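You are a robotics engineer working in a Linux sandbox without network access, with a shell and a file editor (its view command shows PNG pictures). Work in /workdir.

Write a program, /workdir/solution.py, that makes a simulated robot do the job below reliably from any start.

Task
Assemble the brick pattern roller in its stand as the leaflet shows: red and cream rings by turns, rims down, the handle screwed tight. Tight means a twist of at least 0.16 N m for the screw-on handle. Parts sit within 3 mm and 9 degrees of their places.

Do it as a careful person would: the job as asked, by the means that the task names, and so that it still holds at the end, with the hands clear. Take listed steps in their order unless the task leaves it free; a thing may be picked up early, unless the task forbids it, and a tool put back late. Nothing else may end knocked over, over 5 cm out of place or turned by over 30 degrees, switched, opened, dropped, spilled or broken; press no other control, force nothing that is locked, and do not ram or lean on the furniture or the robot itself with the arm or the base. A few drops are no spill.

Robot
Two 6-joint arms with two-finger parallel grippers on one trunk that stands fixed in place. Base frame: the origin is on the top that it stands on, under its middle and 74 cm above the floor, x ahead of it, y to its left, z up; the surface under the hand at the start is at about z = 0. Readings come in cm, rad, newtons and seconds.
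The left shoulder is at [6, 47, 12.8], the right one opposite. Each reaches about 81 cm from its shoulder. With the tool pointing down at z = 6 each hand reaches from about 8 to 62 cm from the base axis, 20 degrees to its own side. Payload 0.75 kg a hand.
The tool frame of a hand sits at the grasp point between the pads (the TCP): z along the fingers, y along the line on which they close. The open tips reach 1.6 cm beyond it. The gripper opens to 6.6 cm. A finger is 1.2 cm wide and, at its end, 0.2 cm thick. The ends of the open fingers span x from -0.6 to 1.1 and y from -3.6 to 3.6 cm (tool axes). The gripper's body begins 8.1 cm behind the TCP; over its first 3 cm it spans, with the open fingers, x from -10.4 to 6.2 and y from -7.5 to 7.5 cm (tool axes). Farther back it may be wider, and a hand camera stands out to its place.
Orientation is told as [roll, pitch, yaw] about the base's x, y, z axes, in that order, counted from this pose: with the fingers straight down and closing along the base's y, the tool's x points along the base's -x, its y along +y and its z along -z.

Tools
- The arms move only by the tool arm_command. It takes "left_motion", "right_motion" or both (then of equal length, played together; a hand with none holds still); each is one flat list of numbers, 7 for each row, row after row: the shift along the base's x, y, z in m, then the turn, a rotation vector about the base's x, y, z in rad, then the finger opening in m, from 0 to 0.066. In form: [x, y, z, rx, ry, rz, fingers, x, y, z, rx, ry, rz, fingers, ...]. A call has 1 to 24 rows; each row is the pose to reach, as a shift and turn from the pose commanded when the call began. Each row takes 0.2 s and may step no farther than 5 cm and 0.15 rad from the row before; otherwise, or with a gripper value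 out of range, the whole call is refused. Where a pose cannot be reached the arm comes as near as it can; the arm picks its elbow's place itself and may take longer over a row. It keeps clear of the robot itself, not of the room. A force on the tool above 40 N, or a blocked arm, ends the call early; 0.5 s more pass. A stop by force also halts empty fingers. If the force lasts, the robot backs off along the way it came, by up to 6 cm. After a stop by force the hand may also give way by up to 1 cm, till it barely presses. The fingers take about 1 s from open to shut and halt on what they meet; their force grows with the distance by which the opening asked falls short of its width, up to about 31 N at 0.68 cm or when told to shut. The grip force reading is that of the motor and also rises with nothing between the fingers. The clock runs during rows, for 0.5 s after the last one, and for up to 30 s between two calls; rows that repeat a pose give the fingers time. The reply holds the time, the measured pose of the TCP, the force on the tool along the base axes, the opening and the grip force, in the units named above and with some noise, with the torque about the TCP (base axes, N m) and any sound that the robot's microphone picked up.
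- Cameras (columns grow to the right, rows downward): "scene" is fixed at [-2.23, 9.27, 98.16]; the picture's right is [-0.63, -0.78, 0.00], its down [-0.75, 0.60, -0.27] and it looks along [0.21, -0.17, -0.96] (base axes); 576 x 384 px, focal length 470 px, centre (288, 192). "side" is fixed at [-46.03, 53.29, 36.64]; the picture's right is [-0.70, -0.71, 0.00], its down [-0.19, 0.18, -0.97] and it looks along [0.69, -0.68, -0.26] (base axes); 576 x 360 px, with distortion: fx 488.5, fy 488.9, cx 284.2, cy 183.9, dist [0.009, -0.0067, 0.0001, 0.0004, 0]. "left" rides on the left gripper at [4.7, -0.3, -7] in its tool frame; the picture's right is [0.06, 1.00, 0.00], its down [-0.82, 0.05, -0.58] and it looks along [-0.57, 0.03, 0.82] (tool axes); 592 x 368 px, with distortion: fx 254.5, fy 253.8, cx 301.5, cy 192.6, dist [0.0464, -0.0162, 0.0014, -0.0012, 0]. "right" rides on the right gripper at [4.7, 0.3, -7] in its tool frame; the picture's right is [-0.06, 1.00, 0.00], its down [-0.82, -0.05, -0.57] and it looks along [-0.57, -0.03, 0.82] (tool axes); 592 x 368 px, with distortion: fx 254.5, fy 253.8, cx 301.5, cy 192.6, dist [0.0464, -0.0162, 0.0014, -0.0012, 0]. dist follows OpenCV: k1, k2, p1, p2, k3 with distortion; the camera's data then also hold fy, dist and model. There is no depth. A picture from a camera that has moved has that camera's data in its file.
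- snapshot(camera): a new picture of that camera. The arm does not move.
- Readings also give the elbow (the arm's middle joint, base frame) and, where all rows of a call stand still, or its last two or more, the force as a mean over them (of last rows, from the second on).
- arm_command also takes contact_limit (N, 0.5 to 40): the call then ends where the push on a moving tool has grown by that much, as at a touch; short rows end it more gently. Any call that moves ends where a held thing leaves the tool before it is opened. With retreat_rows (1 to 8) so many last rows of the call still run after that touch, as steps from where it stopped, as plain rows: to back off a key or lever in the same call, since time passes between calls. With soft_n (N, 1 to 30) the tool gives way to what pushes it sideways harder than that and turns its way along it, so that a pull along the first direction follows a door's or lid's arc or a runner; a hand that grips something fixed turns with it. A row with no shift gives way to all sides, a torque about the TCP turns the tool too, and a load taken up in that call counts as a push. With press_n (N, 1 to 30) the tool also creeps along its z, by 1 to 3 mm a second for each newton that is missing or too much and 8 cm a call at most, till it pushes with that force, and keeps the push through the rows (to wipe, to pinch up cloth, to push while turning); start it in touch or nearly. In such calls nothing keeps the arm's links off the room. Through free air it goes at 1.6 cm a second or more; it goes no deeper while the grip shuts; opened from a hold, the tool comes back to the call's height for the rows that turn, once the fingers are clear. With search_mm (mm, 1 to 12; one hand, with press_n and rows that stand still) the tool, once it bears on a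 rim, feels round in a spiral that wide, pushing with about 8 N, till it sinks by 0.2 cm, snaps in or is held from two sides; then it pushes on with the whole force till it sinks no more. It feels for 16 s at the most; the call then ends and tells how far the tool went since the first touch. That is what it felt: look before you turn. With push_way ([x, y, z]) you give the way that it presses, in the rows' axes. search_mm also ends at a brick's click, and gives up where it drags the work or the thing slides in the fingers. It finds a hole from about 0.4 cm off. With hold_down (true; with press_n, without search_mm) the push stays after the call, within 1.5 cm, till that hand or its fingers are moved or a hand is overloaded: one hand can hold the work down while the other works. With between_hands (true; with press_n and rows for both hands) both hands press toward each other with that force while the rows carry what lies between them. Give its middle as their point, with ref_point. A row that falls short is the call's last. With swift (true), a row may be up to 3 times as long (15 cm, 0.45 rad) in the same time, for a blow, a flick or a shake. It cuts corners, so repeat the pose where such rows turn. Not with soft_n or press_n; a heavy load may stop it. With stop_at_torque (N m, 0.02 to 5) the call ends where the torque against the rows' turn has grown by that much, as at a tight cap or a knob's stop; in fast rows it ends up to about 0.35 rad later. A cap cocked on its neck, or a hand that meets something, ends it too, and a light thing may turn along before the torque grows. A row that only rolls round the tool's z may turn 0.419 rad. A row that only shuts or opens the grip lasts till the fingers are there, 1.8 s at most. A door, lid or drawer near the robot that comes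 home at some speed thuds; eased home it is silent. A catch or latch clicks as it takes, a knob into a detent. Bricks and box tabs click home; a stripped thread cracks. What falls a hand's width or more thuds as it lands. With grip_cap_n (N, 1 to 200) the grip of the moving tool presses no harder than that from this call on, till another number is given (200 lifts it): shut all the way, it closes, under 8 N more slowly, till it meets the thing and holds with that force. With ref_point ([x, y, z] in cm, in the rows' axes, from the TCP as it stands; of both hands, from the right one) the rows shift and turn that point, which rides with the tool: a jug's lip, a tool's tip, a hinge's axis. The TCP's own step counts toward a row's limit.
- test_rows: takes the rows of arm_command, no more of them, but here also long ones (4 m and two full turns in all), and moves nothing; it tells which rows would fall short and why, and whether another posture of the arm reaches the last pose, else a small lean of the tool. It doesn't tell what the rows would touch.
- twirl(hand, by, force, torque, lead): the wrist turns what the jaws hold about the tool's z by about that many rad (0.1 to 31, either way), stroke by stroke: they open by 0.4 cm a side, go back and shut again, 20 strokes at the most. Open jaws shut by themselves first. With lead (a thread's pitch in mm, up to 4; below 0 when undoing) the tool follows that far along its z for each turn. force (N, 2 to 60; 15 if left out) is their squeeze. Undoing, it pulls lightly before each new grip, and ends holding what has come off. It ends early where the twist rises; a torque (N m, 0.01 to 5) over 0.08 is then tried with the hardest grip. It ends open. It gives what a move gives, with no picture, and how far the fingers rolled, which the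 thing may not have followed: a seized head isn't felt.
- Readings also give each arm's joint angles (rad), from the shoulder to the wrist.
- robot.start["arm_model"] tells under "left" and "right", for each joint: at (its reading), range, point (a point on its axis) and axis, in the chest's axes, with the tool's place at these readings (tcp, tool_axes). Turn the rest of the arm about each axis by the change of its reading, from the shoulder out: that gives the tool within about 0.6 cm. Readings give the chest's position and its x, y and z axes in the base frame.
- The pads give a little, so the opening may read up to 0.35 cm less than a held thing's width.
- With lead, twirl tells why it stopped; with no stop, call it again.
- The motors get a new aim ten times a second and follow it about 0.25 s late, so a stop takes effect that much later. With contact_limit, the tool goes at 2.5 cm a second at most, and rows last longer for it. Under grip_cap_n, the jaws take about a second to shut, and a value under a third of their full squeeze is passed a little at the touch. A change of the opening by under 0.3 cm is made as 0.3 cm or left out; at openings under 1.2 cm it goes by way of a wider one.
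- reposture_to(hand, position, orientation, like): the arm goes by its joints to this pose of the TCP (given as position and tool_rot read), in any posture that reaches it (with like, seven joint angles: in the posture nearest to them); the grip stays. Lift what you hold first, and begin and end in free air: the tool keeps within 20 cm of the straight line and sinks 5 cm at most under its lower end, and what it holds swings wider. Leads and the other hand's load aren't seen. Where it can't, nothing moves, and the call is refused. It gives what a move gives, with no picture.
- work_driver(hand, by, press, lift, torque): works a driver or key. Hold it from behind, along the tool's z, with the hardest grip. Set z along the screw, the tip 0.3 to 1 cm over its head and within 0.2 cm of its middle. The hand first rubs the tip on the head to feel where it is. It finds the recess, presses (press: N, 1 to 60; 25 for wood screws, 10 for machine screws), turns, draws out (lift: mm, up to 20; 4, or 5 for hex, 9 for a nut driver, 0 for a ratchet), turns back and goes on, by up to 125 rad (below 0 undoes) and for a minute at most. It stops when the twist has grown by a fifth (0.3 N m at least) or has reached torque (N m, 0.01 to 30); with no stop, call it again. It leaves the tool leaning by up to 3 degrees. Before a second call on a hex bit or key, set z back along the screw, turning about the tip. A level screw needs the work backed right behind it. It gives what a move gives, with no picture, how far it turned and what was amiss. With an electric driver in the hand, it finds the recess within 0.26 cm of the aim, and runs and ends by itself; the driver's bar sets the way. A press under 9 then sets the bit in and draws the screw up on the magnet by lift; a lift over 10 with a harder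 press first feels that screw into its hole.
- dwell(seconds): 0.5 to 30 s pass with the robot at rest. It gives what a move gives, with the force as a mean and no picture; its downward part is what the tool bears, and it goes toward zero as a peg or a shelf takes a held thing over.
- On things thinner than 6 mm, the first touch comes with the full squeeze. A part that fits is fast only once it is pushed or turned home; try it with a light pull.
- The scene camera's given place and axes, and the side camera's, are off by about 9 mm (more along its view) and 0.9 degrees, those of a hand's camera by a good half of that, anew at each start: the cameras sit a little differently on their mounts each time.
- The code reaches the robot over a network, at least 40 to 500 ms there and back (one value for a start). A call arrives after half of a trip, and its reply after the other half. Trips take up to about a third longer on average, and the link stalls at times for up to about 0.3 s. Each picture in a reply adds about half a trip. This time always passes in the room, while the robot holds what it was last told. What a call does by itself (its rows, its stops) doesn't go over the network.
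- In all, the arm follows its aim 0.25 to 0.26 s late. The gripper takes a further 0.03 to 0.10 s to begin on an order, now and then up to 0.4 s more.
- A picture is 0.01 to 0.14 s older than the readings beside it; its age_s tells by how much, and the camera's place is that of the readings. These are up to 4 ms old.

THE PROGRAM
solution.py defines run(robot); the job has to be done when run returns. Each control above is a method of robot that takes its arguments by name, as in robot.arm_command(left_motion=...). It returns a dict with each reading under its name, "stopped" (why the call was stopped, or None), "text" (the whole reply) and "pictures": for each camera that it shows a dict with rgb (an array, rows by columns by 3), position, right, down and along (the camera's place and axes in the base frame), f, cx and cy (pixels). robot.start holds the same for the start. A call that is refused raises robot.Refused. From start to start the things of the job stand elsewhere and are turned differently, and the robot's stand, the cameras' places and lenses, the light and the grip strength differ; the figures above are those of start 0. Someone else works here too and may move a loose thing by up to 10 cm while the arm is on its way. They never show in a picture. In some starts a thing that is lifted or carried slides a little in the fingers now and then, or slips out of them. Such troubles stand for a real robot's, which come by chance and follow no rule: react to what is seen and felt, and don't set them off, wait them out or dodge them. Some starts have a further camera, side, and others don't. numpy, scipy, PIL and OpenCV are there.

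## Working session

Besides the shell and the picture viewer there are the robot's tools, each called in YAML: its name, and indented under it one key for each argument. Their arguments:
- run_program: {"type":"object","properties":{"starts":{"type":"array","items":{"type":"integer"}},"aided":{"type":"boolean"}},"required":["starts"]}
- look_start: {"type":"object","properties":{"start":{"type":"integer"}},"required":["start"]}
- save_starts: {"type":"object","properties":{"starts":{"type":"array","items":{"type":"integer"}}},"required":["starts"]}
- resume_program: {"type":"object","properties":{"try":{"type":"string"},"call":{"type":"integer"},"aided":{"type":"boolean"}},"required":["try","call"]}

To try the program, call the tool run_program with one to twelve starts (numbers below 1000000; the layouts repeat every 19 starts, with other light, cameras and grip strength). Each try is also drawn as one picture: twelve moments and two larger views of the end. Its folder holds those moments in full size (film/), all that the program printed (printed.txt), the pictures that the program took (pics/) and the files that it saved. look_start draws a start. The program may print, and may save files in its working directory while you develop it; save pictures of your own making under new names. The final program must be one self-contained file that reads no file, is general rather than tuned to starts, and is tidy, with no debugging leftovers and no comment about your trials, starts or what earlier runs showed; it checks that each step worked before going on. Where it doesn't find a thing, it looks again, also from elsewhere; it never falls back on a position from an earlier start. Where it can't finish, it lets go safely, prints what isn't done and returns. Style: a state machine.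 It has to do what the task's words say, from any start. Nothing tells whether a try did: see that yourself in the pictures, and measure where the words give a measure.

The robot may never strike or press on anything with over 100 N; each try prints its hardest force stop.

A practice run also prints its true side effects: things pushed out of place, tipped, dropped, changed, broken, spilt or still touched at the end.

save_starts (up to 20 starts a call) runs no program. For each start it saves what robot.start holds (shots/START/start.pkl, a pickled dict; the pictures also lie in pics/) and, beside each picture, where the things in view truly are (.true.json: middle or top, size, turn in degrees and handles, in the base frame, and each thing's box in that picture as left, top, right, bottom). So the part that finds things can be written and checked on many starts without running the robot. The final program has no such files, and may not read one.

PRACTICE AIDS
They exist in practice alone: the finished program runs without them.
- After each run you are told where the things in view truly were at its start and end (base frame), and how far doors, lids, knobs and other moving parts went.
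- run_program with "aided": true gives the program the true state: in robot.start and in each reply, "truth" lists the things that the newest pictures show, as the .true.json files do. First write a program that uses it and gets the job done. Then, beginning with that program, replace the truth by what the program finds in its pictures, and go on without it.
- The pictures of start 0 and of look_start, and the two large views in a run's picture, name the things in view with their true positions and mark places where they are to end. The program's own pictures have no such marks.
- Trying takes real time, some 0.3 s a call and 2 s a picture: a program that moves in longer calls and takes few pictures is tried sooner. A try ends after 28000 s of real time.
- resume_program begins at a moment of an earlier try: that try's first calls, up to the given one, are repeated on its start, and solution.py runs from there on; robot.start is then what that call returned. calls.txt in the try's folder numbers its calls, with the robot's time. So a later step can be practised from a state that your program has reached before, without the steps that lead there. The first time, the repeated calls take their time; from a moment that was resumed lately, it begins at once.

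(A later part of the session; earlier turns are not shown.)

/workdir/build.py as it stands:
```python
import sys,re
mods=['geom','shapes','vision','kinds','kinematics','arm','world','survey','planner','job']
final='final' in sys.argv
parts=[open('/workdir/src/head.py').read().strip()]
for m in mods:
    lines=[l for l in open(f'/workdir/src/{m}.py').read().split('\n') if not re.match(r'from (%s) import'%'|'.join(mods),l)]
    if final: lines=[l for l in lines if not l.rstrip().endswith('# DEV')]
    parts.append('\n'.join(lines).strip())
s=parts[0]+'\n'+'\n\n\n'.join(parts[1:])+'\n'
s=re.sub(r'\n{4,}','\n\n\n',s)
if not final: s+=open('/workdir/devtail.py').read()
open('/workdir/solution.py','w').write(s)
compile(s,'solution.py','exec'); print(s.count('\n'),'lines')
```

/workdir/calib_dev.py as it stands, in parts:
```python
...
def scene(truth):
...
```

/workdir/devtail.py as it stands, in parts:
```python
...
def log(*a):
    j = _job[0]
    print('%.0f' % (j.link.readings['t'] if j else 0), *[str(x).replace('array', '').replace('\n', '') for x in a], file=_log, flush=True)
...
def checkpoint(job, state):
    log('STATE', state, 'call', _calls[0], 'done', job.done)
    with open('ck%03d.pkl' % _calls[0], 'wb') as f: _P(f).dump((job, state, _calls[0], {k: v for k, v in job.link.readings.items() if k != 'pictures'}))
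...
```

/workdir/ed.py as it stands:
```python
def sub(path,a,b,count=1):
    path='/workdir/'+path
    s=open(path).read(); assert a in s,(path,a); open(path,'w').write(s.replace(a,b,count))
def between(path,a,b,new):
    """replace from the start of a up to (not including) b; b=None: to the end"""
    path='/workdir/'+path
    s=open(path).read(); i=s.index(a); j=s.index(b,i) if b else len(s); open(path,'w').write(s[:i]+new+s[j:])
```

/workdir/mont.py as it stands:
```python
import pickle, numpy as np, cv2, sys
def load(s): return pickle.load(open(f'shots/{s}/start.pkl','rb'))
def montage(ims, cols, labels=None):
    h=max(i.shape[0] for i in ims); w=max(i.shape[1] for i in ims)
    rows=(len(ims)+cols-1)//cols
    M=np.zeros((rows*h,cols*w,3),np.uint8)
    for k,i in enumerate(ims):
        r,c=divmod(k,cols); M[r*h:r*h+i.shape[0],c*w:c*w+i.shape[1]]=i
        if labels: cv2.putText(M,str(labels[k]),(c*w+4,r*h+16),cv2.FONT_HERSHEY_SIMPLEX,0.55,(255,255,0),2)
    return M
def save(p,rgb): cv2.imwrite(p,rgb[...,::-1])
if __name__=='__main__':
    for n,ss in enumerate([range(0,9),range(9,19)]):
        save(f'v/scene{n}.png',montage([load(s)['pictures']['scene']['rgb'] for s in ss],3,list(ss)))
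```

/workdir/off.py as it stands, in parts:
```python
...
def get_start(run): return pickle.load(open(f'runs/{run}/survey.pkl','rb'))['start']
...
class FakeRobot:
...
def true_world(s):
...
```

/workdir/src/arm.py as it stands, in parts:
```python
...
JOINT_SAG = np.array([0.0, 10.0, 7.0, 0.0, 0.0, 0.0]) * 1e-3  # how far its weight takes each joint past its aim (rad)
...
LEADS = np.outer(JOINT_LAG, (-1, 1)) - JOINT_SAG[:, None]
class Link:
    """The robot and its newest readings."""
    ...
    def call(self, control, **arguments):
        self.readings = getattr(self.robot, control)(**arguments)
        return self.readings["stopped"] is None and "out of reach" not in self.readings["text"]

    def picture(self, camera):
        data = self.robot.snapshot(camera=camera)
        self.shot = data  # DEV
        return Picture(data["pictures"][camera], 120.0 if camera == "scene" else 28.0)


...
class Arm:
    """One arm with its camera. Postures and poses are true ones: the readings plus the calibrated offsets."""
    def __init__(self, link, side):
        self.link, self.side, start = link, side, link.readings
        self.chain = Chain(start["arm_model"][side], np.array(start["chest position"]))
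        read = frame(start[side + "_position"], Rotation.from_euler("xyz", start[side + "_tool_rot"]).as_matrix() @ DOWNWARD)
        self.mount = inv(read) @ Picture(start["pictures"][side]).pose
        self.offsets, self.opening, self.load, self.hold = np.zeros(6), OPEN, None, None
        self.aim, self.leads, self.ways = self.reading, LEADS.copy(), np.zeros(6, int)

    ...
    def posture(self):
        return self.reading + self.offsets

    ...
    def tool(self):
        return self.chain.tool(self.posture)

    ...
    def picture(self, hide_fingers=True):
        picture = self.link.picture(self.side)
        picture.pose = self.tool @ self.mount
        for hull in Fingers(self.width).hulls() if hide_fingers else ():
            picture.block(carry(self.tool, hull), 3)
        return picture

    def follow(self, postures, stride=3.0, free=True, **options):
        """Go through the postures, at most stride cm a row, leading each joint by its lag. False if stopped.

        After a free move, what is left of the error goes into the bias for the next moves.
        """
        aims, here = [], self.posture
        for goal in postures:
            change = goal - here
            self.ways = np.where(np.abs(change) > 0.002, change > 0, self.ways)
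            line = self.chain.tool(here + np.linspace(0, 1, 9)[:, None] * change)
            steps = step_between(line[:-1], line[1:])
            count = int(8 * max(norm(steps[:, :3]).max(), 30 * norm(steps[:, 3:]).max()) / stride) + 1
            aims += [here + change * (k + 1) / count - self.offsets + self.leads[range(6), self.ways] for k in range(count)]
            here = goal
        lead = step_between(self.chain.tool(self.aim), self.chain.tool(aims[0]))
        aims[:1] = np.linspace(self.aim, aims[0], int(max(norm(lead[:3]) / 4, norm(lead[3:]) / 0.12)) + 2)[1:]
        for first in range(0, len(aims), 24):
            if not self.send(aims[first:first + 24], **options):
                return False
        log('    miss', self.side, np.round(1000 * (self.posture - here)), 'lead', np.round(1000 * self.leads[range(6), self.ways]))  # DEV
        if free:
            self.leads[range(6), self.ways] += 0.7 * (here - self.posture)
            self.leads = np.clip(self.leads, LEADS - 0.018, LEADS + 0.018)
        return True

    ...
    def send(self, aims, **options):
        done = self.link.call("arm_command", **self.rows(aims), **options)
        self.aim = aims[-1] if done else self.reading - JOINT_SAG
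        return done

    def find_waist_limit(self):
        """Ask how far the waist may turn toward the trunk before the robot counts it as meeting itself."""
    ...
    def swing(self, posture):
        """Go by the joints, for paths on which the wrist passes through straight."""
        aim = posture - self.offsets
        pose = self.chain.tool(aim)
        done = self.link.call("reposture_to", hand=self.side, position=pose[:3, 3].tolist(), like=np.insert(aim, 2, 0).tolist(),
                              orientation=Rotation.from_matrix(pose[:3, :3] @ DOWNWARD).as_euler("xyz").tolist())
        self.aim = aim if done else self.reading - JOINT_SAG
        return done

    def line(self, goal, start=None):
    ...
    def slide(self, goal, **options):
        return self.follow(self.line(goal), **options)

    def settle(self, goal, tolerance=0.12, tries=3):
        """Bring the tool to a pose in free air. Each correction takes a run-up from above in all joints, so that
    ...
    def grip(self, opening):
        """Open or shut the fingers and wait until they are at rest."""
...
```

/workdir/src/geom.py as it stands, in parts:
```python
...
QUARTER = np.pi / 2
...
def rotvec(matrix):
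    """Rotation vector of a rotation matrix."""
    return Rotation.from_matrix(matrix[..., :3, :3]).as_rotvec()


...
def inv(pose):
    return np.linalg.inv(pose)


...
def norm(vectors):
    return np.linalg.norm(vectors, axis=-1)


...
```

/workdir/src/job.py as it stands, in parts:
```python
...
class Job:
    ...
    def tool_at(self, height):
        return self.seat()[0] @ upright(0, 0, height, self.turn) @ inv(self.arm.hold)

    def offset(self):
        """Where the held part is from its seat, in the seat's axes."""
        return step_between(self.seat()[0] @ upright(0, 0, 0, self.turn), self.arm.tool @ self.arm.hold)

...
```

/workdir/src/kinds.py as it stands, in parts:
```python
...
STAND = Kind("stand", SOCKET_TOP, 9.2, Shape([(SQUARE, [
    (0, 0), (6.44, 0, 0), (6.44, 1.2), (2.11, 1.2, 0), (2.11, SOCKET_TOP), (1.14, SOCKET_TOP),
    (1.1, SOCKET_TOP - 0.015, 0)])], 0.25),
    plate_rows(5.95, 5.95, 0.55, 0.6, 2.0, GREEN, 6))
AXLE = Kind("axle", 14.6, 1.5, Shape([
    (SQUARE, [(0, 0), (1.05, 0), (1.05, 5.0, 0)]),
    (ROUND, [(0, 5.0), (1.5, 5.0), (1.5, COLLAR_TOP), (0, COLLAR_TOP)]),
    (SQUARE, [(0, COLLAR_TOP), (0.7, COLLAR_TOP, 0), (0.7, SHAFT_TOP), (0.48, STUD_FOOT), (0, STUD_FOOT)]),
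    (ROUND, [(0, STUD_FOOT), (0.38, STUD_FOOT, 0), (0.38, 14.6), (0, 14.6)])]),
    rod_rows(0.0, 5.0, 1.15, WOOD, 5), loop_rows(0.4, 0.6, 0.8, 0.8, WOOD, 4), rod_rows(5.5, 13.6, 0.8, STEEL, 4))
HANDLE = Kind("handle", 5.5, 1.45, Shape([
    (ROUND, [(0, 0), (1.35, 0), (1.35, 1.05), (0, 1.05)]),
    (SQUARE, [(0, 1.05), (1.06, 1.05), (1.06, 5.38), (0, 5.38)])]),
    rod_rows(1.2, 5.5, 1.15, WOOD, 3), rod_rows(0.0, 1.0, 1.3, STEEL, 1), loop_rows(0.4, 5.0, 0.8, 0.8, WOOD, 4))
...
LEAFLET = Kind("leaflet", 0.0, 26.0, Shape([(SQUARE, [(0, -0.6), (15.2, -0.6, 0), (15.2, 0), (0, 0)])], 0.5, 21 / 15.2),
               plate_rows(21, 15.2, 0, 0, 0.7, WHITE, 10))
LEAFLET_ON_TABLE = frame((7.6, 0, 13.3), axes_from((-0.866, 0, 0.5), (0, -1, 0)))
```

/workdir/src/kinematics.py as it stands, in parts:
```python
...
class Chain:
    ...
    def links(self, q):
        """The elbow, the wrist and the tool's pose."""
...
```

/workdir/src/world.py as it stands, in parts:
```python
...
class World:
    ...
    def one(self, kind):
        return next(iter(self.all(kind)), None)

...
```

```bash
cd /workdir; grep -v "miss\|settle" runs/025_start0/log.txt | cut -c1-300
```

```text
689 open off [-0.255 -0.041 -0.022  0.005  0.015  0.001] F [1.8, 1.7, 3.4] tw 0.008 lag -9 w 4.03 [([17.3, -2.1, 2.5], -89.0, 0), ([17.3, -2.1, 9.1], 1.0, 0), ([17.3, -2.1, 19.0], -174.0, 0)]
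694 back off [-0.181 -0.07  -0.547 -0.006  0.01   0.003] F [-3.7, -15.2, -5.8] tw 0.018 lag -9 w 4.03 [([17.3, -2.1, 2.5], -89.0, 0), ([17.3, -2.1, 9.1], 1.0, 0), ([17.3, -2.1, 19.0], -174.0, 0)]
698 grip off [-0.149  0.    -0.523 -0.004  0.009  0.006] F [-3.8, -12.3, 0.4] tw 0.063 lag -12 w 2.57 [([17.3, -2.1, 2.5], -89.0, 0), ([17.4, -2.1, 9.1], 1.0, 0), ([17.4, -2.2, 19.0], -174.0, 0)]
704 turn 0 True off [-0.459 -0.241 -0.342  0.012  0.023  0.014] F [4.5, 19.5, 3.6] tw -0.068 lag -24 w 2.13 [([17.3, -2.2, 2.5], -89.0, 0), ([17.2, -2.4, 9.2], 1.0, 2), ([17.2, -2.8, 19.0], 115.0, 2)]
707 open off [-0.063 -0.259 -0.664  0.008  0.014  0.009] F [4.2, 14.2, 2.3] tw -0.055 lag -22 w 4.03 [([17.3, -2.1, 2.5], -89.0, 0), ([17.3, -2.1, 9.1], 1.0, 0), ([17.3, -2.1, 19.0], 113.0, 0)]
711 back off [-0.165 -0.103 -0.038 -0.003  0.004  0.002] F [-1.3, -8.2, -2.2] tw 0.018 lag -11 w 4.03 [([17.3, -2.1, 2.5], -89.0, 0), ([17.3, -2.1, 9.1], 1.0, 0), ([17.3, -2.1, 19.0], 113.0, 0)]
715 grip off [-0.278  0.055 -0.063 -0.001  0.005  0.008] F [-2.8, -9.8, 0.4] tw 0.067 lag -14 w 2.11 [([17.3, -2.1, 2.5], -89.0, 0), ([17.5, -2.0, 9.2], 1.0, 2), ([17.7, -1.9, 19.0], 113.0, 2)]
723 turn 1 True off [-0.551 -0.14  -0.077  0.015  0.031  0.018] F [4.1, 20.6, 6.2] tw 0.003 lag -31 w 2.11 [([17.3, -2.1, 2.5], -89.0, 0), ([17.3, -2.4, 9.2], 1.0, 2), ([17.2, -2.7, 19.0], 25.0, 2)]
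725 open off [-0.246 -0.171 -0.289  0.011  0.022  0.014] F [2.3, 9.9, 2.2] tw -0.011 lag -27 w 4.0 [([17.3, -2.1, 2.5], -89.0, 0), ([17.3, -2.4, 9.2], 1.0, 2), ([17.2, -2.7, 19.0], 25.0, 2)]
729 back off [-0.058 -0.139 -0.242 -0.005  0.01   0.001] F [-4.4, -15.3, -5.2] tw 0.008 lag -17 w 4.0 [([17.3, -2.1, 2.5], -89.0, 0), ([17.3, -2.4, 9.2], 1.0, 2), ([17.2, -2.7, 19.0], 25.0, 2)]
732 grip off [-0.074 -0.156 -0.302 -0.007  0.012 -0.   ] F [-2.5, -6.4, 0.1] tw 0.035 lag -15 w 2.57 [([17.3, -2.1, 2.5], -89.0, 0), ([17.3, -2.4, 9.2], 1.0, 2), ([17.2, -2.7, 19.0], 25.0, 2)]
739 turn 2 True off [-0.107 -0.381 -0.19   0.009  0.019  0.009] F [3.3, 12.6, 6.9] tw 0.012 lag -20 w 2.57 [([17.3, -2.1, 2.5], -89.0, 0), ([17.2, -2.3, 9.2], 1.0, 2), ([16.9, -2.5, 19.0], -65.0, 2)]
741 open off [-0.044 -0.443 -0.355  0.01   0.014  0.011] F [3.0, 10.1, 3.2] tw 0.021 lag -19 w 3.98 [([17.3, -2.1, 2.5], -89.0, 0), ([17.2, -2.3, 9.2], 1.0, 2), ([16.9, -2.5, 19.0], -65.0, 2)]
745 back off [-0.246  0.017 -0.175 -0.005  0.004 -0.004] F [-2.0, -8.7, -2.3] tw 0.012 lag -11 w 3.98 [([17.3, -2.1, 2.5], -89.0, 0), ([17.2, -2.3, 9.2], 1.0, 2), ([16.9, -2.5, 19.0], -65.0, 2)]
748 grip off [-0.332  0.056 -0.109 -0.005  0.005  0.001] F [-3.4, -13.9, -0.6] tw -0.008 lag -14 w 2.11 [([17.3, -2.1, 2.5], -89.0, 0), ([17.2, -2.3, 9.2], 1.0, 2), ([16.9, -2.5, 19.0], -65.0, 2)]
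755 turn 3 True off [-0.523 -0.169 -0.183  0.015  0.031  0.016] F [4.5, 21.3, 6.2] tw -0.037 lag -29 w 2.11 [([17.3, -2.2, 2.5], -89.0, 0), ([17.3, -2.4, 9.2], 1.0, 2), ([17.2, -2.8, 18.9], -155.0, 2)]
757 open off [-0.148 -0.235 -0.362  0.009  0.019  0.007] F [2.6, 11.3, 2.0] tw 0.028 lag -20 w 4.0 [([17.3, -2.2, 2.5], -89.0, 0), ([17.3, -2.4, 9.2], 1.0, 2), ([17.2, -2.8, 18.9], -155.0, 2)]
762 back off [-0.029 -0.152 -0.223 -0.008  0.004 -0.006] F [-3.9, -14.8, -5.5] tw 0.009 lag -10 w 4.0 [([17.3, -2.2, 2.5], -89.0, 0), ([17.3, -2.4, 9.2], 1.0, 2), ([17.2, -2.8, 18.9], -155.0, 2)]
764 grip off [-0.069 -0.053 -0.226 -0.007  0.004 -0.   ] F [-2.2, -8.9, -0.5] tw 0.048 lag -14 w 2.57 [([17.3, -2.2, 2.5], -89.0, 0), ([17.3, -2.4, 9.2], 1.0, 2), ([17.2, -2.8, 18.9], -155.0, 2)]
770 turn 4 True off [-0.15  -0.193 -0.245  0.009  0.018  0.012] F [4.1, 14.8, 6.9] tw 0.029 lag -26 w 2.47 [([17.3, -2.1, 2.5], -89.0, 0), ([17.3, -2.3, 9.2], 1.0, 2), ([17.2, -2.6, 18.9], 123.0, 2)]
772 open off [ 0.085 -0.26  -0.489  0.007  0.011  0.006] F [2.8, 13.2, 4.6] tw -0.022 lag -19 w 3.98 [([17.3, -2.1, 2.5], -89.0, 0), ([17.3, -2.3, 9.2], 1.0, 2), ([17.2, -2.6, 18.9], 123.0, 2)]
776 back off [-0.27  -0.076 -0.182 -0.006  0.006  0.002] F [-2.0, -12.0, -2.4] tw 0.021 lag -13 w 3.98 [([17.3, -2.1, 2.5], -89.0, 0), ([17.3, -2.3, 9.2], 1.0, 2), ([17.2, -2.6, 18.9], 123.0, 2)]
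779 grip off [-0.362  0.032 -0.164 -0.005  0.006  0.01 ] F [-3.1, -9.5, 0.1] tw 0.009 lag -18 w 2.11 [([17.3, -2.1, 2.5], -89.0, 0), ([17.3, -2.3, 9.2], 1.0, 2), ([17.2, -2.6, 18.9], 123.0, 2)]
787 turn 5 True off [-0.549 -0.27  -0.178  0.016  0.026  0.023] F [3.3, 16.0, 2.9] tw -0.064 lag -31 w 2.11 [([17.3, -2.2, 2.5], -89.0, 0), ([17.3, -2.4, 9.2], 1.0, 2), ([17.2, -2.8, 18.9], 25.0, 3)]
789 open off [-0.204 -0.254 -0.336  0.013  0.015  0.009] F [2.4, 10.2, 2.4] tw -0.017 lag -17 w 4.0 [([17.3, -2.2, 2.5], -89.0, 0), ([17.3, -2.4, 9.2], 1.0, 2), ([17.2, -2.8, 18.9], 25.0, 3)]
793 back off [-0.149 -0.141 -0.27  -0.008  0.005 -0.   ] F [-4.5, -14.4, -5.4] tw -0.014 lag -15 w 4.0 [([17.3, -2.2, 2.5], -89.0, 0), ([17.3, -2.4, 9.2], 1.0, 2), ([17.2, -2.8, 18.9], 25.0, 3)]
796 grip off [-0.132 -0.12  -0.274 -0.008  0.005  0.003] F [-3.4, -13.6, -0.3] tw -0.006 lag -18 w 2.55 [([17.3, -2.2, 2.5], -89.0, 0), ([17.3, -2.4, 9.2], 1.0, 2), ([17.2, -2.8, 18.9], 25.0, 3)]
804 turn 6 True off [-0.2   -0.142 -0.25   0.011  0.027  0.01 ] F [3.9, 16.6, 5.3] tw -0.041 lag -27 w 2.47 [([17.3, -2.2, 2.5], -89.0, 0), ([17.3, -2.3, 9.1], 1.0, 2), ([17.2, -2.6, 18.8], -58.0, 2)]
806 open off [ 0.004 -0.122 -0.345  0.015  0.018  0.003] F [3.1, 9.6, 2.1] tw 0.006 lag -17 w 3.95 [([17.3, -2.2, 2.5], -89.0, 0), ([17.3, -2.3, 9.1], 1.0, 2), ([17.2, -2.6, 18.8], -58.0, 2)]
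810 back off [-0.142 -0.004 -0.254 -0.01   0.005 -0.007] F [-4.2, -15.5, -5.3] tw 0.014 lag -8 w 3.95 [([17.3, -2.2, 2.5], -89.0, 0), ([17.3, -2.3, 9.1], 1.0, 2), ([17.2, -2.6, 18.8], -58.0, 2)]
812 grip off [-0.141  0.001 -0.244 -0.011  0.004  0.002] F [-1.4, -7.7, 0.3] tw -0.006 lag -15 w 2.47 [([17.3, -2.2, 2.5], -89.0, 0), ([17.3, -2.3, 9.1], 1.0, 2), ([17.2, -2.6, 18.8], -58.0, 2)]
819 turn 7 True off [-0.137 -0.382 -0.123  0.003  0.022  0.008] F [1.7, 9.5, 5.3] tw 0.020 lag -22 w 2.29 [([17.3, -2.2, 2.5], -89.0, 0), ([17.2, -2.3, 9.2], 1.0, 2), ([17.1, -2.5, 18.8], -148.0, 2)]
819 STATE screw call 453 done 9
819 real time 119 cpu 1
```

```bash
cd /workdir; cat > t10.py <<'E'
from off import *
st=get_start(sys.argv[1]); link=Link(FakeRobot(st)); arms={s:Arm(link,s) for s in('left','right')}
raw=pickle.load(open(f'runs/{sys.argv[1]}/raw.pkl','rb'))
for side in arms:
    ch=arms[side].chain; X=[];Y=[];Q=[]
    for s,a0,q0,aims,q,load,ok,F,M in raw:
        if s!=side: continue
        T=ch.tool(q); Tn=ch.tool(q+1e-5*np.eye(6))
        J=np.hstack([(Tn[:,:3,3]-T[:3,3])/100,rotvec(Tn[:,:3,:3]@T[:3,:3].T)])/1e-5
        Y.append(J@np.r_[F,M]); X.append(q-aims[-1]); e,w,_=ch.links(q); Q.append([norm((e-ch.shoulder)[:2])*np.sign(e[0]-6),norm((w-ch.shoulder)[:2]),norm((T[:3,3]-ch.shoulder)[:2]),load])
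    X,Y,Q=np.array(X),np.array(Y),np.array(Q,float)
    for j in range(6):
        A=np.column_stack([Y[:,j],np.ones(len(X))]); c=np.linalg.lstsq(A,X[:,j],rcond=None)[0]; r=X[:,j]-A@c
        A2=np.column_stack([A,Q]); c2=np.linalg.lstsq(A2,X[:,j],rcond=None)[0]; r2=X[:,j]-A2@c2
        print(side,j,'kp %.1f off %.1f res %.1f | sd lag %.1f tau %.2f'%(1/c[0],1000*c[1],1000*r.std(),1000*X[:,j].std(),Y[:,j].std()),'| kp %.1f'%(1/c2[0]),np.round(1000*c2[1:],2),'res %.1f'%(1000*r2.std()))
E
python t10.py 022_start0
```

```text
left 0 kp -1990.3 off -0.3 res 2.7 | sd lag 2.7 tau 0.71 | kp -3516.0 [-3.73 -0.19  0.27 -0.13  0.56] res 2.7
left 1 kp 276.6 off 16.0 res 12.8 | sd lag 13.8 tau 1.40 | kp 239.6 [ 0.44 -0.21  1.06 -0.67  8.82] res 11.1
left 2 kp 501.6 off 8.6 res 5.9 | sd lag 8.0 tau 2.73 | kp 442.6 [-8.12 -0.6   0.68 -0.1   2.74] res 5.4
left 3 kp -562.8 off -3.7 res 4.0 | sd lag 4.0 tau 0.25 | kp -870.4 [-9.43 -0.58  0.61 -0.26 -0.94] res 3.5
left 4 kp -1518.7 off 0.2 res 4.6 | sd lag 4.8 tau 1.99 | kp -1309.2 [-5.76 -0.16 -0.17  0.36 -1.73] res 4.5
left 5 kp -389.3 off -0.6 res 4.3 | sd lag 4.3 tau 0.04 | kp -528.0 [ 0.23  0.17 -0.26  0.18 -0.16] res 4.3
right 0 kp 1223.5 off 0.2 res 3.6 | sd lag 3.6 tau 0.48 | kp 1251.9 [-5.51 -0.3   0.17  0.04  0.98] res 3.5
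right 1 kp 496.5 off 10.1 res 8.8 | sd lag 9.2 tau 1.35 | kp 379.7 [20.37  0.74 -0.73  0.2   5.17] res 8.1
right 2 kp 368.5 off 7.5 res 5.1 | sd lag 8.3 tau 2.42 | kp 368.8 [ 1.13 -0.18 -0.15  0.33  0.95] res 5.0
right 3 kp -1556.1 off -3.3 res 4.1 | sd lag 4.1 tau 0.26 | kp -1897.5 [ 0.98  0.06  0.16 -0.25 -1.37] res 4.0
right 4 kp -1121.8 off 0.1 res 4.6 | sd lag 4.8 tau 1.47 | kp -1076.7 [-8.13 -0.28  0.01  0.26 -0.24] res 4.5
right 5 kp -62.3 off -0.7 res 5.0 | sd lag 5.0 tau 0.03 | kp -33.7 [-13.54  -0.58   0.56  -0.09   1.01] res 4.9
```

```bash
cd /workdir; python - <<'E'
from ed import *
sub('src/arm.py','''        if free:
            self.leads[range(6), self.ways] += 0.7 * (here - self.posture)
''','''        if free and self.astray:
            self.aim, self.astray = self.aim + self.posture - here, False
        elif free:
            self.leads[range(6), self.ways] += 0.7 * (here - self.posture)
''')
sub('src/arm.py','''        self.aim = aims[-1] if done else self.reading - JOINT_SAG
        return done

    def find''','''        return self.arrive(aims[-1], done)

    def arrive(self, aim, done):
        """Keep track of the robot's aim. After a stop it is only roughly known, till a free move shows it."""
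        self.aim, self.astray = (aim, self.astray) if done else (self.reading - JOINT_SAG, True)
        return done

    def find''')
sub('src/arm.py','''        self.aim = aim if done else self.reading - JOINT_SAG
        return done
''','''        self.astray = False
        return self.arrive(aim, done)
''')
sub('src/arm.py','''self.aim, self.leads, self.ways = self.reading, LEADS.copy(), np.zeros(6, int)''','''self.aim, self.astray, self.leads, self.ways = self.reading, False, LEADS.copy(), np.zeros(6, int)''')
E
python build.py; echo "025_start0/ck453.pkl none" > resume.txt; cat > patch.py <<'E'
arm=job.arm
for a in job.arms: a.astray=False
def tr(tag,shot=True):
    R=job.link.readings
    if shot: job.link.picture('left')
    T=job.link.shot.get('truth') or []
    log(tag,'off',job.offset(),'F',R[arm.side+'_wrist_force'],'tw %.3f'%arm.twist,'lag %.0f'%(1000*(arm.reading-arm.aim)[5]),'w',arm.width,[(x['centre'],x['yaw'],x['tilt']) for x in T if any(k in x['name'] for k in('handle','roller stand','roller axle'))] if shot else '')
def arc(t0,t1,h):
    q=[arm.posture]
    for t in np.linspace(t0,t1,int(abs(t1-t0)/.1)+2)[1:]:
        job.turn=t; q.append(arm.chain.posture(job.tool_at(h),q[-1]))
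    return q[1:]
globals().update(arm=arm,job=job,tr=tr,arc=arc)
h=0.6
arm.grip(4.0); arm.slide(job.tool_at(2.5),free=False); arm.leads=LEADS.copy(); arm.leads[1]=[-0.03,-0.005]; arm.swing(arm.posture); arm.settle(job.tool_at(h)); tr('settled')
for k in range(24):
    arm.grip(4.0)
    arm.follow(arc(job.turn,job.turn+QUARTER,h))
    arm.grip(0); tr('grip',False)
    ok=arm.follow(arc(job.turn,np.radians(-65),h-0.2),free=False,stop_at_torque=0.2); tr('turn %d %s'%(k,ok))
    checkpoint(job,'screw')
    if not ok or abs([x['yaw'] for x in job.link.shot['truth'] if 'stand' in x['name']][0]+89)>5: break
E
```

```text
1474 lines
```

resume_program:
  try: "025_start0"
  call: 453
  aided: true

```text
start 0: the program ran to its end; ended at 1063 s after 98 calls; force stops 0; side effects: rol handle is still touched; picture: runs/026_start0/film.png
truly, at the start (base frame, cm): roller stand middle [17.3, -2.1, 2.5], turned -89.0 degrees; roller axle middle [25.5, -27.5, 8.3], turned -90.0 degrees; end disc middle [11.5, -19.0, 1.3], turned -90.0 degrees; red pattern ring middle [11.0, 21.0, 1.4], turned -90.0 degrees; cream pattern ring middle [17.7, 12.0, 1.4], turned 1.0 degrees; red pattern ring middle [8.7, 13.3, 1.4], turned 76.0 degrees; cream pattern ring middle [28.0, 21.0, 1.4], turned -90.0 degrees; red pattern ring middle [20.9, 24.8, 1.4], turned -85.0 degrees; cream pattern ring middle [26.3, 12.9, 1.4], turned -59.0 degrees; end disc middle [25.5, -19.0, 1.3], turned -90.0 degrees; screw-on handle middle [11.5, -28.0, 3.6], turned -90.0 degrees; roller leaflet middle [46.6, -9.7, 13.3], turned -89.0 degrees; ring parts board middle [19.5, 16.5, 0.4], turned -90.0 degrees; axle parts board middle [19.5, -23.5, 1.9], turned -90.0 degrees; grey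 trial tile middle [51.0, -41.5, 0.4], turned -99.0 degrees
truly, at the end (base frame, cm): roller stand middle [17.3, -2.1, 2.5], turned -89.0 degrees; roller axle middle [17.3, -2.2, 9.1], turned 1.0 degrees; end disc middle [17.3, -2.2, 7.7], turned -89.0 degrees; red pattern ring middle [17.3, -2.2, 13.0], turned -90.0 degrees; cream pattern ring middle [17.3, -2.2, 11.9], turned 0.0 degrees; red pattern ring middle [17.3, -2.2, 10.8], turned 90.0 degrees; cream pattern ring middle [17.3, -2.2, 9.8], turned -89.0 degrees; red pattern ring middle [17.3, -2.2, 8.7], turned -89.0 degrees; cream pattern ring middle [17.3, -2.2, 14.1], turned 0.0 degrees; end disc middle [17.3, -2.2, 15.1], turned -90.0 degrees; screw-on handle middle [17.3, -2.3, 18.3], turned 4.0 degrees; ring parts board middle [19.5, 16.5, 0.4], turned -90.0 degrees; axle parts board middle [19.5, -23.5, 1.9], turned -90.0 degrees; roller leaflet middle [46.6, -9.7, 13.3], turned -89.0 degrees
```

```bash
cd /workdir; grep -v "miss\|settle \|STATE\|grip" runs/026_start0/log.txt | cut -c1-300; grep STATE runs/026_start0/log.txt | tail -2
```

```text
830 settled off [ 0.012 -0.082  0.752  0.001  0.003 -0.002] F [-0.6, 2.1, 5.0] tw -0.025 lag 6 w 3.98 [([17.3, -2.2, 2.5], -89.0, 0), ([17.3, -2.1, 9.1], 1.0, 0), ([17.3, -2.1, 18.8], -148.0, 0)]
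847 turn 0 True off [-0.03  -0.266  0.486 -0.004  0.004  0.002] F [3.2, 14.6, 4.2] tw 0.016 lag -2 w 2.08 [([17.3, -2.2, 2.5], -89.0, 0), ([17.2, -2.3, 9.2], 1.0, 2), ([17.1, -2.5, 18.8], 113.0, 2)]
861 turn 1 True off [-0.063 -0.231  0.585 -0.009 -0.001  0.01 ] F [4.4, 14.8, 3.7] tw 0.034 lag -9 w 2.08 [([17.3, -2.2, 2.5], -89.0, 0), ([17.2, -2.2, 9.1], 1.0, 1), ([17.1, -2.4, 18.7], 23.0, 1)]
877 turn 2 True off [-0.012 -0.219  0.569 -0.004  0.001  0.003] F [2.4, 7.1, 0.1] tw -0.015 lag -2 w 2.11 [([17.3, -2.2, 2.5], -89.0, 0), ([17.2, -2.3, 9.2], 1.0, 2), ([17.0, -2.5, 18.7], -67.0, 2)]
892 turn 3 True off [ 0.005 -0.28   0.648 -0.005  0.004  0.009] F [4.8, 15.6, 4.1] tw 0.013 lag -9 w 2.08 [([17.3, -2.2, 2.5], -89.0, 0), ([17.2, -2.3, 9.2], 1.0, 2), ([17.1, -2.5, 18.7], -157.0, 2)]
908 turn 4 True off [-0.033 -0.25   0.714 -0.004  0.006  0.005] F [3.9, 14.5, 5.8] tw 0.021 lag -5 w 2.08 [([17.3, -2.2, 2.5], -89.0, 0), ([17.2, -2.3, 9.2], 1.0, 2), ([17.1, -2.6, 18.6], 113.0, 2)]
924 turn 5 True off [-0.02  -0.21   0.566 -0.004 -0.001  0.006] F [3.0, 12.2, 2.8] tw -0.004 lag -5 w 2.08 [([17.3, -2.2, 2.5], -89.0, 0), ([17.2, -2.3, 9.2], 1.0, 2), ([17.1, -2.5, 18.6], 24.0, 2)]
939 turn 6 True off [ 0.031 -0.249  0.62  -0.007 -0.002  0.008] F [3.5, 14.0, 5.1] tw 0.026 lag -7 w 2.08 [([17.3, -2.2, 2.5], -89.0, 0), ([17.2, -2.3, 9.2], 1.0, 2), ([17.1, -2.5, 18.6], -67.0, 2)]
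954 turn 7 True off [ 0.006 -0.272  0.494 -0.002 -0.006  0.004] F [3.6, 14.3, 4.0] tw 0.081 lag 2 w 2.08 [([17.3, -2.2, 2.5], -89.0, 0), ([17.2, -2.3, 9.2], 1.0, 2), ([17.0, -2.5, 18.6], -156.0, 2)]
970 turn 8 True off [-0.028 -0.225  0.716 -0.001 -0.001  0.009] F [3.5, 13.8, 4.5] tw 0.038 lag -5 w 2.08 [([17.3, -2.2, 2.5], -89.0, 0), ([17.2, -2.3, 9.2], 1.0, 1), ([17.1, -2.5, 18.5], 113.0, 1)]
986 turn 9 True off [ 0.023 -0.179  0.689 -0.002  0.002  0.004] F [3.4, 11.2, 5.1] tw 0.018 lag -4 w 2.11 [([17.3, -2.1, 2.5], -89.0, 0), ([17.2, -2.2, 9.2], 1.0, 1), ([17.1, -2.4, 18.5], 23.0, 1)]
1002 turn 10 True off [-0.017 -0.18   0.599 -0.009  0.001  0.005] F [3.5, 13.1, 4.5] tw 0.036 lag -7 w 2.11 [([17.3, -2.1, 2.5], -89.0, 0), ([17.2, -2.3, 9.1], 1.0, 1), ([17.1, -2.4, 18.4], -67.0, 1)]
1018 turn 11 True off [ 0.023 -0.241  0.595 -0.006  0.     0.007] F [3.2, 14.7, 5.1] tw 0.054 lag -7 w 2.08 [([17.3, -2.1, 2.5], -89.0, 0), ([17.2, -2.3, 9.2], 1.0, 2), ([17.0, -2.5, 18.4], -157.0, 2)]
1035 turn 12 True off [-0.02  -0.208  0.566 -0.004 -0.001  0.008] F [1.7, 7.4, 0.2] tw -0.020 lag -7 w 2.11 [([17.3, -2.1, 2.5], -89.0, 0), ([17.2, -2.3, 9.2], 1.0, 2), ([17.0, -2.4, 18.4], 113.0, 2)]
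1051 turn 13 True off [ 0.058 -0.269  0.647 -0.005 -0.002  0.009] F [1.7, 9.4, 1.7] tw -0.050 lag -7 w 2.11 [([17.3, -2.1, 2.5], -89.0, 0), ([17.2, -2.3, 9.2], 1.0, 2), ([17.0, -2.5, 18.4], 23.0, 2)]
1062   TEXT arm_command stopped in row 6 (right hand): the torque grew by the amount asked; the commanded pose is now the measured one
1062 turn 14 False off [ 0.146 -0.007  0.544  0.001  0.001  1.235] F [-2.3, -6.0, -2.5] tw -0.059 lag 0 w 2.08 [([17.3, -2.1, 2.5], -89.0, 0), ([17.3, -2.2, 9.1], 1.0, 0), ([17.3, -2.3, 18.3], 4.0, 0)]
1062 real time 294 cpu 2
1051 STATE screw call 545 done 9
1062 STATE screw call 551 done 9
```

```bash
cd /workdir; python - <<'E'
from ed import *
between('patch.py','h=0.6',None,'''h=0.55
job.turn+=job.offset()[5]; arm.aim=arm.reading; tr('start')
for k in range(22):
    ok=arm.follow(arc(job.turn,job.turn-0.03,h-0.2),free=False); job.link.call('dwell',seconds=0.5); tr('step %d %s'%(k,ok)); log('   M',job.link.readings['right_moment'],job.link.readings['right_finger_force'])
''')
E
echo "026_start0/ck551.pkl none" > resume.txt
```

```text
(no output)
```

resume_program:
  try: "026_start0"
  call: 551
  aided: true

```text
start 0: the program ran to its end; ended at 1137 s after 67 calls; force stops 0; side effects: rol handle is still touched; picture: runs/027_start0/film.png
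truly, at the start (base frame, cm): roller stand middle [17.3, -2.1, 2.5], turned -89.0 degrees; roller axle middle [25.5, -27.5, 8.3], turned -90.0 degrees; end disc middle [11.5, -19.0, 1.3], turned -90.0 degrees; red pattern ring middle [11.0, 21.0, 1.4], turned -90.0 degrees; cream pattern ring middle [17.7, 12.0, 1.4], turned 1.0 degrees; red pattern ring middle [8.7, 13.3, 1.4], turned 76.0 degrees; cream pattern ring middle [28.0, 21.0, 1.4], turned -90.0 degrees; red pattern ring middle [20.9, 24.8, 1.4], turned -85.0 degrees; cream pattern ring middle [26.3, 12.9, 1.4], turned -59.0 degrees; end disc middle [25.5, -19.0, 1.3], turned -90.0 degrees; screw-on handle middle [11.5, -28.0, 3.6], turned -90.0 degrees; roller leaflet middle [46.6, -9.7, 13.3], turned -89.0 degrees; ring parts board middle [19.5, 16.5, 0.4], turned -90.0 degrees; axle parts board middle [19.5, -23.5, 1.9], turned -90.0 degrees; grey trial tile middle [51.0, -41.5, 0.4], turned -99.0 degrees
truly, at the end (base frame, cm): roller stand middle [17.3, -2.1, 2.5], turned -89.0 degrees; roller axle middle [17.3, -2.2, 9.3], turned -1.0 degrees; end disc middle [17.3, -2.2, 7.9], turned -92.0 degrees; red pattern ring middle [17.3, -2.2, 13.2], turned -94.0 degrees; cream pattern ring middle [17.3, -2.2, 12.1], turned -4.0 degrees; red pattern ring middle [17.3, -2.2, 11.0], turned 87.0 degrees; cream pattern ring middle [17.3, -2.2, 9.9], turned -93.0 degrees; red pattern ring middle [17.3, -2.2, 8.9], turned -92.0 degrees; cream pattern ring middle [17.3, -2.2, 14.3], turned -5.0 degrees; end disc middle [17.3, -2.2, 15.3], turned -97.0 degrees; screw-on handle middle [17.3, -2.2, 18.5], turned -29.0 degrees; ring parts board middle [19.5, 16.5, 0.4], turned -90.0 degrees; axle parts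 board middle [19.5, -23.5, 1.9], turned -90.0 degrees; roller leaflet middle [46.6, -9.7, 13.3], turned -89.0 degrees
```

```bash
cd /workdir; grep -v "miss\|settle \|STATE\|grip" runs/027_start0/log.txt | awk '{printf "%s%s", $0, ($2=="M"||$2=="start"?"\n":" ")}' | sed 's/\[17.3, -2.1, 2.5\], //; s/  */ /g' | cut -c1-260
```

```text
1062 start off [ 0.041 -0.14 0.544 0.001 0. 0. ] F [-2.3, -6.0, -2.5] tw -0.059 lag 0 w 2.08 [(-89.0, 0), ([17.3, -2.2, 9.1], 1.0, 0), ([17.3, -2.3, 18.3], 4.0, 0)]
1066 step 0 True off [ 0.057 -0.085 0.648 -0.002 -0.005 0.005] F [2.3, 8.8, -2.3] tw -0.024 lag -4 w 2.08 [(-89.0, 0), ([17.3, -2.2, 9.2], 0.0, 0), ([17.3, -2.3, 18.4], 3.0, 0)] 1066 M [-0.08, 0.17, 0.04] 31.1
1070 step 1 True off [ 0.058 -0.026 0.696 0.001 -0. 0.013] F [4.8, 14.8, -0.8] tw -0.066 lag -13 w 2.08 [(-89.0, 0), ([17.3, -2.2, 9.2], -1.0, 0), ([17.3, -2.2, 18.4], 1.0, 0)] 1070 M [-0.45, -0.06, 0.13] 31.1
1073 step 2 True off [ 0.079 0.013 0.75 0.006 -0.003 0.006] F [5.8, 17.0, -0.5] tw -0.087 lag -7 w 2.08 [(-89.0, 0), ([17.3, -2.2, 9.2], -1.0, 0), ([17.3, -2.2, 18.4], -1.0, 0)] 1073 M [-0.47, 0.12, 0.16] 30.9
1076 step 3 True off [ 0.081 0.011 0.735 0.003 -0.003 0.012] F [6.2, 16.3, 1.2] tw -0.103 lag -12 w 2.08 [(-89.0, 0), ([17.3, -2.2, 9.3], -1.0, 0), ([17.3, -2.2, 18.5], -2.0, 0)] 1076 M [-0.46, 0.03, 0.17] 31.4
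1080 step 4 True off [ 0.061 -0.001 0.803 0.002 -0.003 0.011] F [5.8, 17.5, -0.6] tw -0.080 lag -10 w 2.08 [(-89.0, 0), ([17.3, -2.2, 9.3], -1.0, 0), ([17.3, -2.2, 18.5], -4.0, 0)] 1080 M [-0.48, 0.03, 0.15] 31.6
1083 step 5 True off [ 0.064 0.012 0.731 0.001 -0.004 0.012] F [6.1, 16.0, 0.3] tw -0.098 lag -11 w 2.08 [(-89.0, 0), ([17.3, -2.2, 9.3], -1.0, 0), ([17.3, -2.2, 18.5], -6.0, 0)] 1083 M [-0.56, 0.05, 0.18] 30.6
1086 step 6 True off [ 0.069 0.014 0.798 0.003 -0.004 0.011] F [5.6, 16.1, 1.2] tw -0.120 lag -10 w 2.08 [(-89.0, 0), ([17.3, -2.2, 9.3], -1.0, 0), ([17.3, -2.2, 18.5], -7.0, 0)] 1086 M [-0.61, 0.08, 0.21] 31.0
1090 step 7 True off [ 0.069 0.029 0.726 0.003 -0.005 0.014] F [5.7, 16.4, 0.3] tw -0.138 lag -12 w 2.08 [(-89.0, 0), ([17.3, -2.2, 9.3], -1.0, 0), ([17.3, -2.2, 18.5], -9.0, 0)] 1090 M [-0.56, 0.07, 0.22] 31.0
1093 step 8 True off [ 0.074 0.037 0.807 0.004 -0.005 0.017] F [5.2, 16.5, 1.0] tw -0.166 lag -15 w 2.08 [(-89.0, 0), ([17.3, -2.2, 9.3], -1.0, 0), ([17.3, -2.2, 18.5], -10.0, 0)] 1093 M [-0.54, 0.14, 0.25] 30.8
1096 step 9 True off [ 0.075 0.041 0.845 0.007 -0.005 0.018] F [5.5, 16.6, 0.8] tw -0.181 lag -16 w 2.11 [(-89.0, 0), ([17.3, -2.2, 9.3], -1.0, 0), ([17.3, -2.2, 18.5], -12.0, 0)] 1096 M [-0.57, 0.15, 0.27] 31.2
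1099 step 10 True off [ 0.072 0.049 0.806 0.008 -0.005 0.02 ] F [6.5, 16.5, 1.3] tw -0.198 lag -19 w 2.11 [(-89.0, 0), ([17.3, -2.2, 9.3], -1.0, 0), ([17.3, -2.2, 18.5], -13.0, 0)] 1099 M [-0.58, 0.16, 0.29] 31.1
1103 step 11 True off [ 0.069 0.055 0.795 0.007 -0.005 0.017] F [5.3, 15.2, -0.1] tw -0.226 lag -17 w 2.11 [(-89.0, 0), ([17.3, -2.2, 9.3], -1.0, 0), ([17.3, -2.2, 18.5], -15.0, 0)] 1103 M [-0.58, 0.18, 0.32] 30.9
1106 step 12 True off [ 0.091 0.1 0.825 0.008 -0.005 0.026] F [5.2, 14.7, 0.9] tw -0.240 lag -25 w 2.11 [(-89.0, 0), ([17.3, -2.1, 9.3], -1.0, 0), ([17.3, -2.1, 18.5], -16.0, 0)] 1106 M [-0.57, 0.16, 0.33] 31.3
1110 step 13 True off [ 0.087 0.11 0.861 0.008 -0.005 0.029] F [5.1, 15.3, 0.2] tw -0.202 lag -28 w 2.11 [(-89.0, 0), ([17.3, -2.1, 9.3], -1.0, 0), ([17.3, -2.2, 18.5], -18.0, 0)] 1110 M [-0.57, 0.24, 0.3] 31.3
1113 step 14 True off [ 0.04 0.044 0.84 0.012 -0.006 0.03 ] F [4.8, 16.5, 1.2] tw -0.304 lag -29 w 2.11 [(-89.0, 0), ([17.3, -2.2, 9.3], -1.0, 0), ([17.3, -2.2, 18.5], -19.0, 0)] 1113 M [-0.51, 0.19, 0.39] 30.4
1116 step 15 True off [ 0.083 0.002 0.772 0.008 -0.007 0.039] F [3.7, 8.9, -4.3] tw -0.349 lag -37 w 2.11 [(-89.0, 0), ([17.3, -2.2, 9.3], -1.0, 0), ([17.3, -2.2, 18.5], -20.0, 0)] 1116 M [-0.32, -0.01, 0.39] 31.1
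1119 step 16 True off [ 0.072 0.063 0.792 0.01 -0.007 0.032] F [5.4, 14.7, 0.5] tw -0.315 lag -30 w 2.11 [(-89.0, 0), ([17.3, -2.2, 9.3], -1.0, 0), ([17.3, -2.2, 18.5], -22.0, 0)] 1119 M [-0.59, 0.28, 0.42] 31.1
1123 step 17 True off [ 0.095 0.04 0.821 0.008 -0.007 0.041] F [3.0, 10.4, -3.1] tw -0.411 lag -38 w 2.11 [(-89.0, 0), ([17.3, -2.2, 9.3], -1.0, 0), ([17.3, -2.2, 18.5], -24.0, 0)] 1123 M [-0.42, 0.06, 0.47] 31.1
1126 step 18 True off [ 0.082 0.078 0.848 0.012 -0.005 0.036] F [4.3, 15.6, 0.7] tw -0.372 lag -35 w 2.13 [(-89.0, 0), ([17.3, -2.2, 9.3], -1.0, 0), ([17.3, -2.2, 18.5], -25.0, 0)] 1126 M [-0.55, 0.32, 0.48] 31.1
1129 step 19 True off [ 0.031 0.076 0.871 0.013 -0.009 0.047] F [5.2, 14.1, -0.1] tw -0.396 lag -42 w 2.13 [(-89.0, 0), ([17.3, -2.2, 9.3], -1.0, 0), ([17.3, -2.2, 18.5], -26.0, 0)] 1129 M [-0.53, 0.11, 0.47] 31.0
1133 step 20 True off [ 0.051 0.059 0.89 0.014 -0.008 0.048] F [5.6, 17.9, 0.5] tw -0.419 lag -44 w 2.13 [(-89.0, 0), ([17.3, -2.2, 9.3], -1.0, 0), ([17.3, -2.2, 18.5], -28.0, 0)] 1133 M [-0.49, 0.19, 0.5] 31.5
1136 step 21 True off [ 0.041 0.062 0.853 0.016 -0.006 0.052] F [5.6, 17.4, 1.4] tw -0.446 lag -50 w 2.13 [(-89.0, 0), ([17.3, -2.2, 9.3], -1.0, 0), ([17.3, -2.2, 18.5], -29.0, 0)] 1136 M [-0.55, 0.23, 0.54] 31.0
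1136 real time 266 cpu 1 
```

```bash
cd /workdir
cat t5.py; python - <<'E'
from off import *
for s in range(19):
    arms,W=true_world(s); g=lambda k:W.one(k).pose
    A=g(AXLE); print(s,'stand',g(STAND)[:2,3],'axle foot',A[:3,3],'dir',A[:3,2],'handle',g(HANDLE)[:2,3],'leaf',(g(LEAFLET)@inv(LEAFLET_ON_TABLE))[:2,3])
E
```

```text
from off import *
import time
for s in range(19):
    arms,W=true_world(s); P=Planner(W); S=W.one(STAND); out=[]; t0=time.time()
    z=SOCKET_FLOOR
    for kind in STEPS:
        th=[t for t in W.all(kind) if not hasattr(t,'done')][0]; th.done=1
        hover=SOCKET_TOP+1 if kind is AXLE else 17.5
        yaws=np.arange(4)*QUARTER if kind is not HANDLE else np.arange(24)*np.pi/12
        routes=[S.pose@upright(0,0,h,yaws) for h in (hover,z)]
        if kind is HANDLE: routes+=[S.pose@upright(0,0,z,yaws-a) for a in (.8,1.6)]
        c,arm,hold,q=P.transfer(th,np.array(routes),arms)
        out.append('%s %s%d %.1f'%(kind.name[:1],arm.side[0].upper(),lean_of(hold),c) if arm else kind.name+' NONE')
        th.pose=S.pose@upright(0,0,z,0); z+=COLLAR_TOP if kind is AXLE else kind.height
    print(s,S.pose[:2,3],' | '.join(out),'%.1fs'%(time.time()-t0))
0 stand [17.3 -2.1] axle foot [ 25.5 -27.5   1. ] dir [0. 0. 1.] handle [ 11.5 -28. ] leaf [37.2 -9.7]
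1 stand [17.5 -2. ] axle foot [ 36.836 -23.229   1.909] dir [ 0.954  0.292 -0.07 ] handle [ 11.5 -28. ] leaf [39.2  1.3]
2 stand [28.5 -9.1] axle foot [ 35.5 -32.5   1. ] dir [0. 0. 1.] handle [ 21.5 -33. ] leaf [ 47.7 -10.6]
3 stand [14.4  3.8] axle foot [ 20.5 -22.5   1. ] dir [0. 0. 1.] handle [  6.5 -23. ] leaf [30.7  2.4]
4 stand [21.4 -8.2] axle foot [ 39.096 -22.673   0.815] dir [0.74  0.065 0.669] handle [ 16.5 -33. ] leaf [44.3 -5.8]
5 stand [22.1 -2.8] axle foot [ 38.261 -17.9     0.821] dir [0.731 0.    0.682] handle [ 16.5 -28. ] leaf [44.1 -5.8]
6 stand [17.4 -5.5] axle foot [ 34.024 -17.926   0.761] dir [ 0.682 -0.024  0.731] handle [ 11.5 -28. ] leaf [38.3 -3.5]
7 stand [22.2  3. ] axle foot [ 37.1 -24.8   0.8] dir [0. 0. 1.] handle [ 16.5 -23. ] leaf [42.7 -2.4]
8 stand [21.6 -2.1] axle foot [ 42.068 -34.033   2.063] dir [ 0.991  0.087 -0.105] handle [ 16.5 -28. ] leaf [43.  -0.6]
9 stand [27.1 -4. ] axle foot [ 35.5 -27.5   1. ] dir [0. 0. 1.] handle [ 21.5 -28. ] leaf [48.9 -3. ]
10 stand [16.6  0.9] axle foot [ 24.8 -23.2   1. ] dir [0. 0. 1.] handle [ 10.8 -23.2] leaf [37.6 -4.7]
11 stand [17.5 -3.8] axle foot [ 35.889 -31.487   1.909] dir [ 0.988 -0.139 -0.07 ] handle [ 11.5 -28. ] leaf [38.6 -2.9]
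12 stand [23.  -9.5] axle foot [ 38.216 -28.807   0.808] dir [ 0.765 -0.04   0.643] handle [ 16.5 -33. ] leaf [43.  -7.9]
13 stand [18.2 -4.8] axle foot [ 36.973 -31.785   2.063] dir [ 0.976  0.19  -0.105] handle [ 11.5 -28. ] leaf [39.1 -4.7]
14 stand [16.1 -3.1] axle foot [ 24.9 -27.9   1. ] dir [0. 0. 1.] handle [ 10.9 -28.8] leaf [38.1 -4.1]
15 stand [15.6 -0.6] axle foot [ 33.156 -19.875   0.729] dir [0.718 0.038 0.695] handle [ 11.1 -23.8] leaf [38.   0.3]
16 stand [15.6  2. ] axle foot [ 33.153 -46.156   2.063] dir [-0.035  0.994 -0.105] handle [ 11.5 -23. ] leaf [37.1  6.8]
17 stand [17.4 -4.2] axle foot [ 33.624 -19.226   0.761] dir [ 0.682 -0.024  0.731] handle [ 11.5 -28. ] leaf [38.2 -9.3]
18 stand [16.7  2.2] axle foot [ 25.5 -22.5   1. ] dir [0. 0. 1.] handle [ 11.5 -23. ] leaf [38.5 -0. ]
```

```bash
cd /workdir; python - <<'E'
import cv2,numpy as np,json,glob
from mont import montage
out=[];lab=[]
for s in (1,8,13,11,16,3):
    f=sorted(glob.glob(f'shots/{s}/pics/*scene.png'))[0]; im=cv2.imread(f)
    out.append(cv2.resize(im[0:330,130:520],None,fx=1.6,fy=1.6,interpolation=cv2.INTER_CUBIC)); lab.append(str(s))
cv2.imwrite('v/m.png',montage(out,3,lab))
E
```

```text
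(no output)
```

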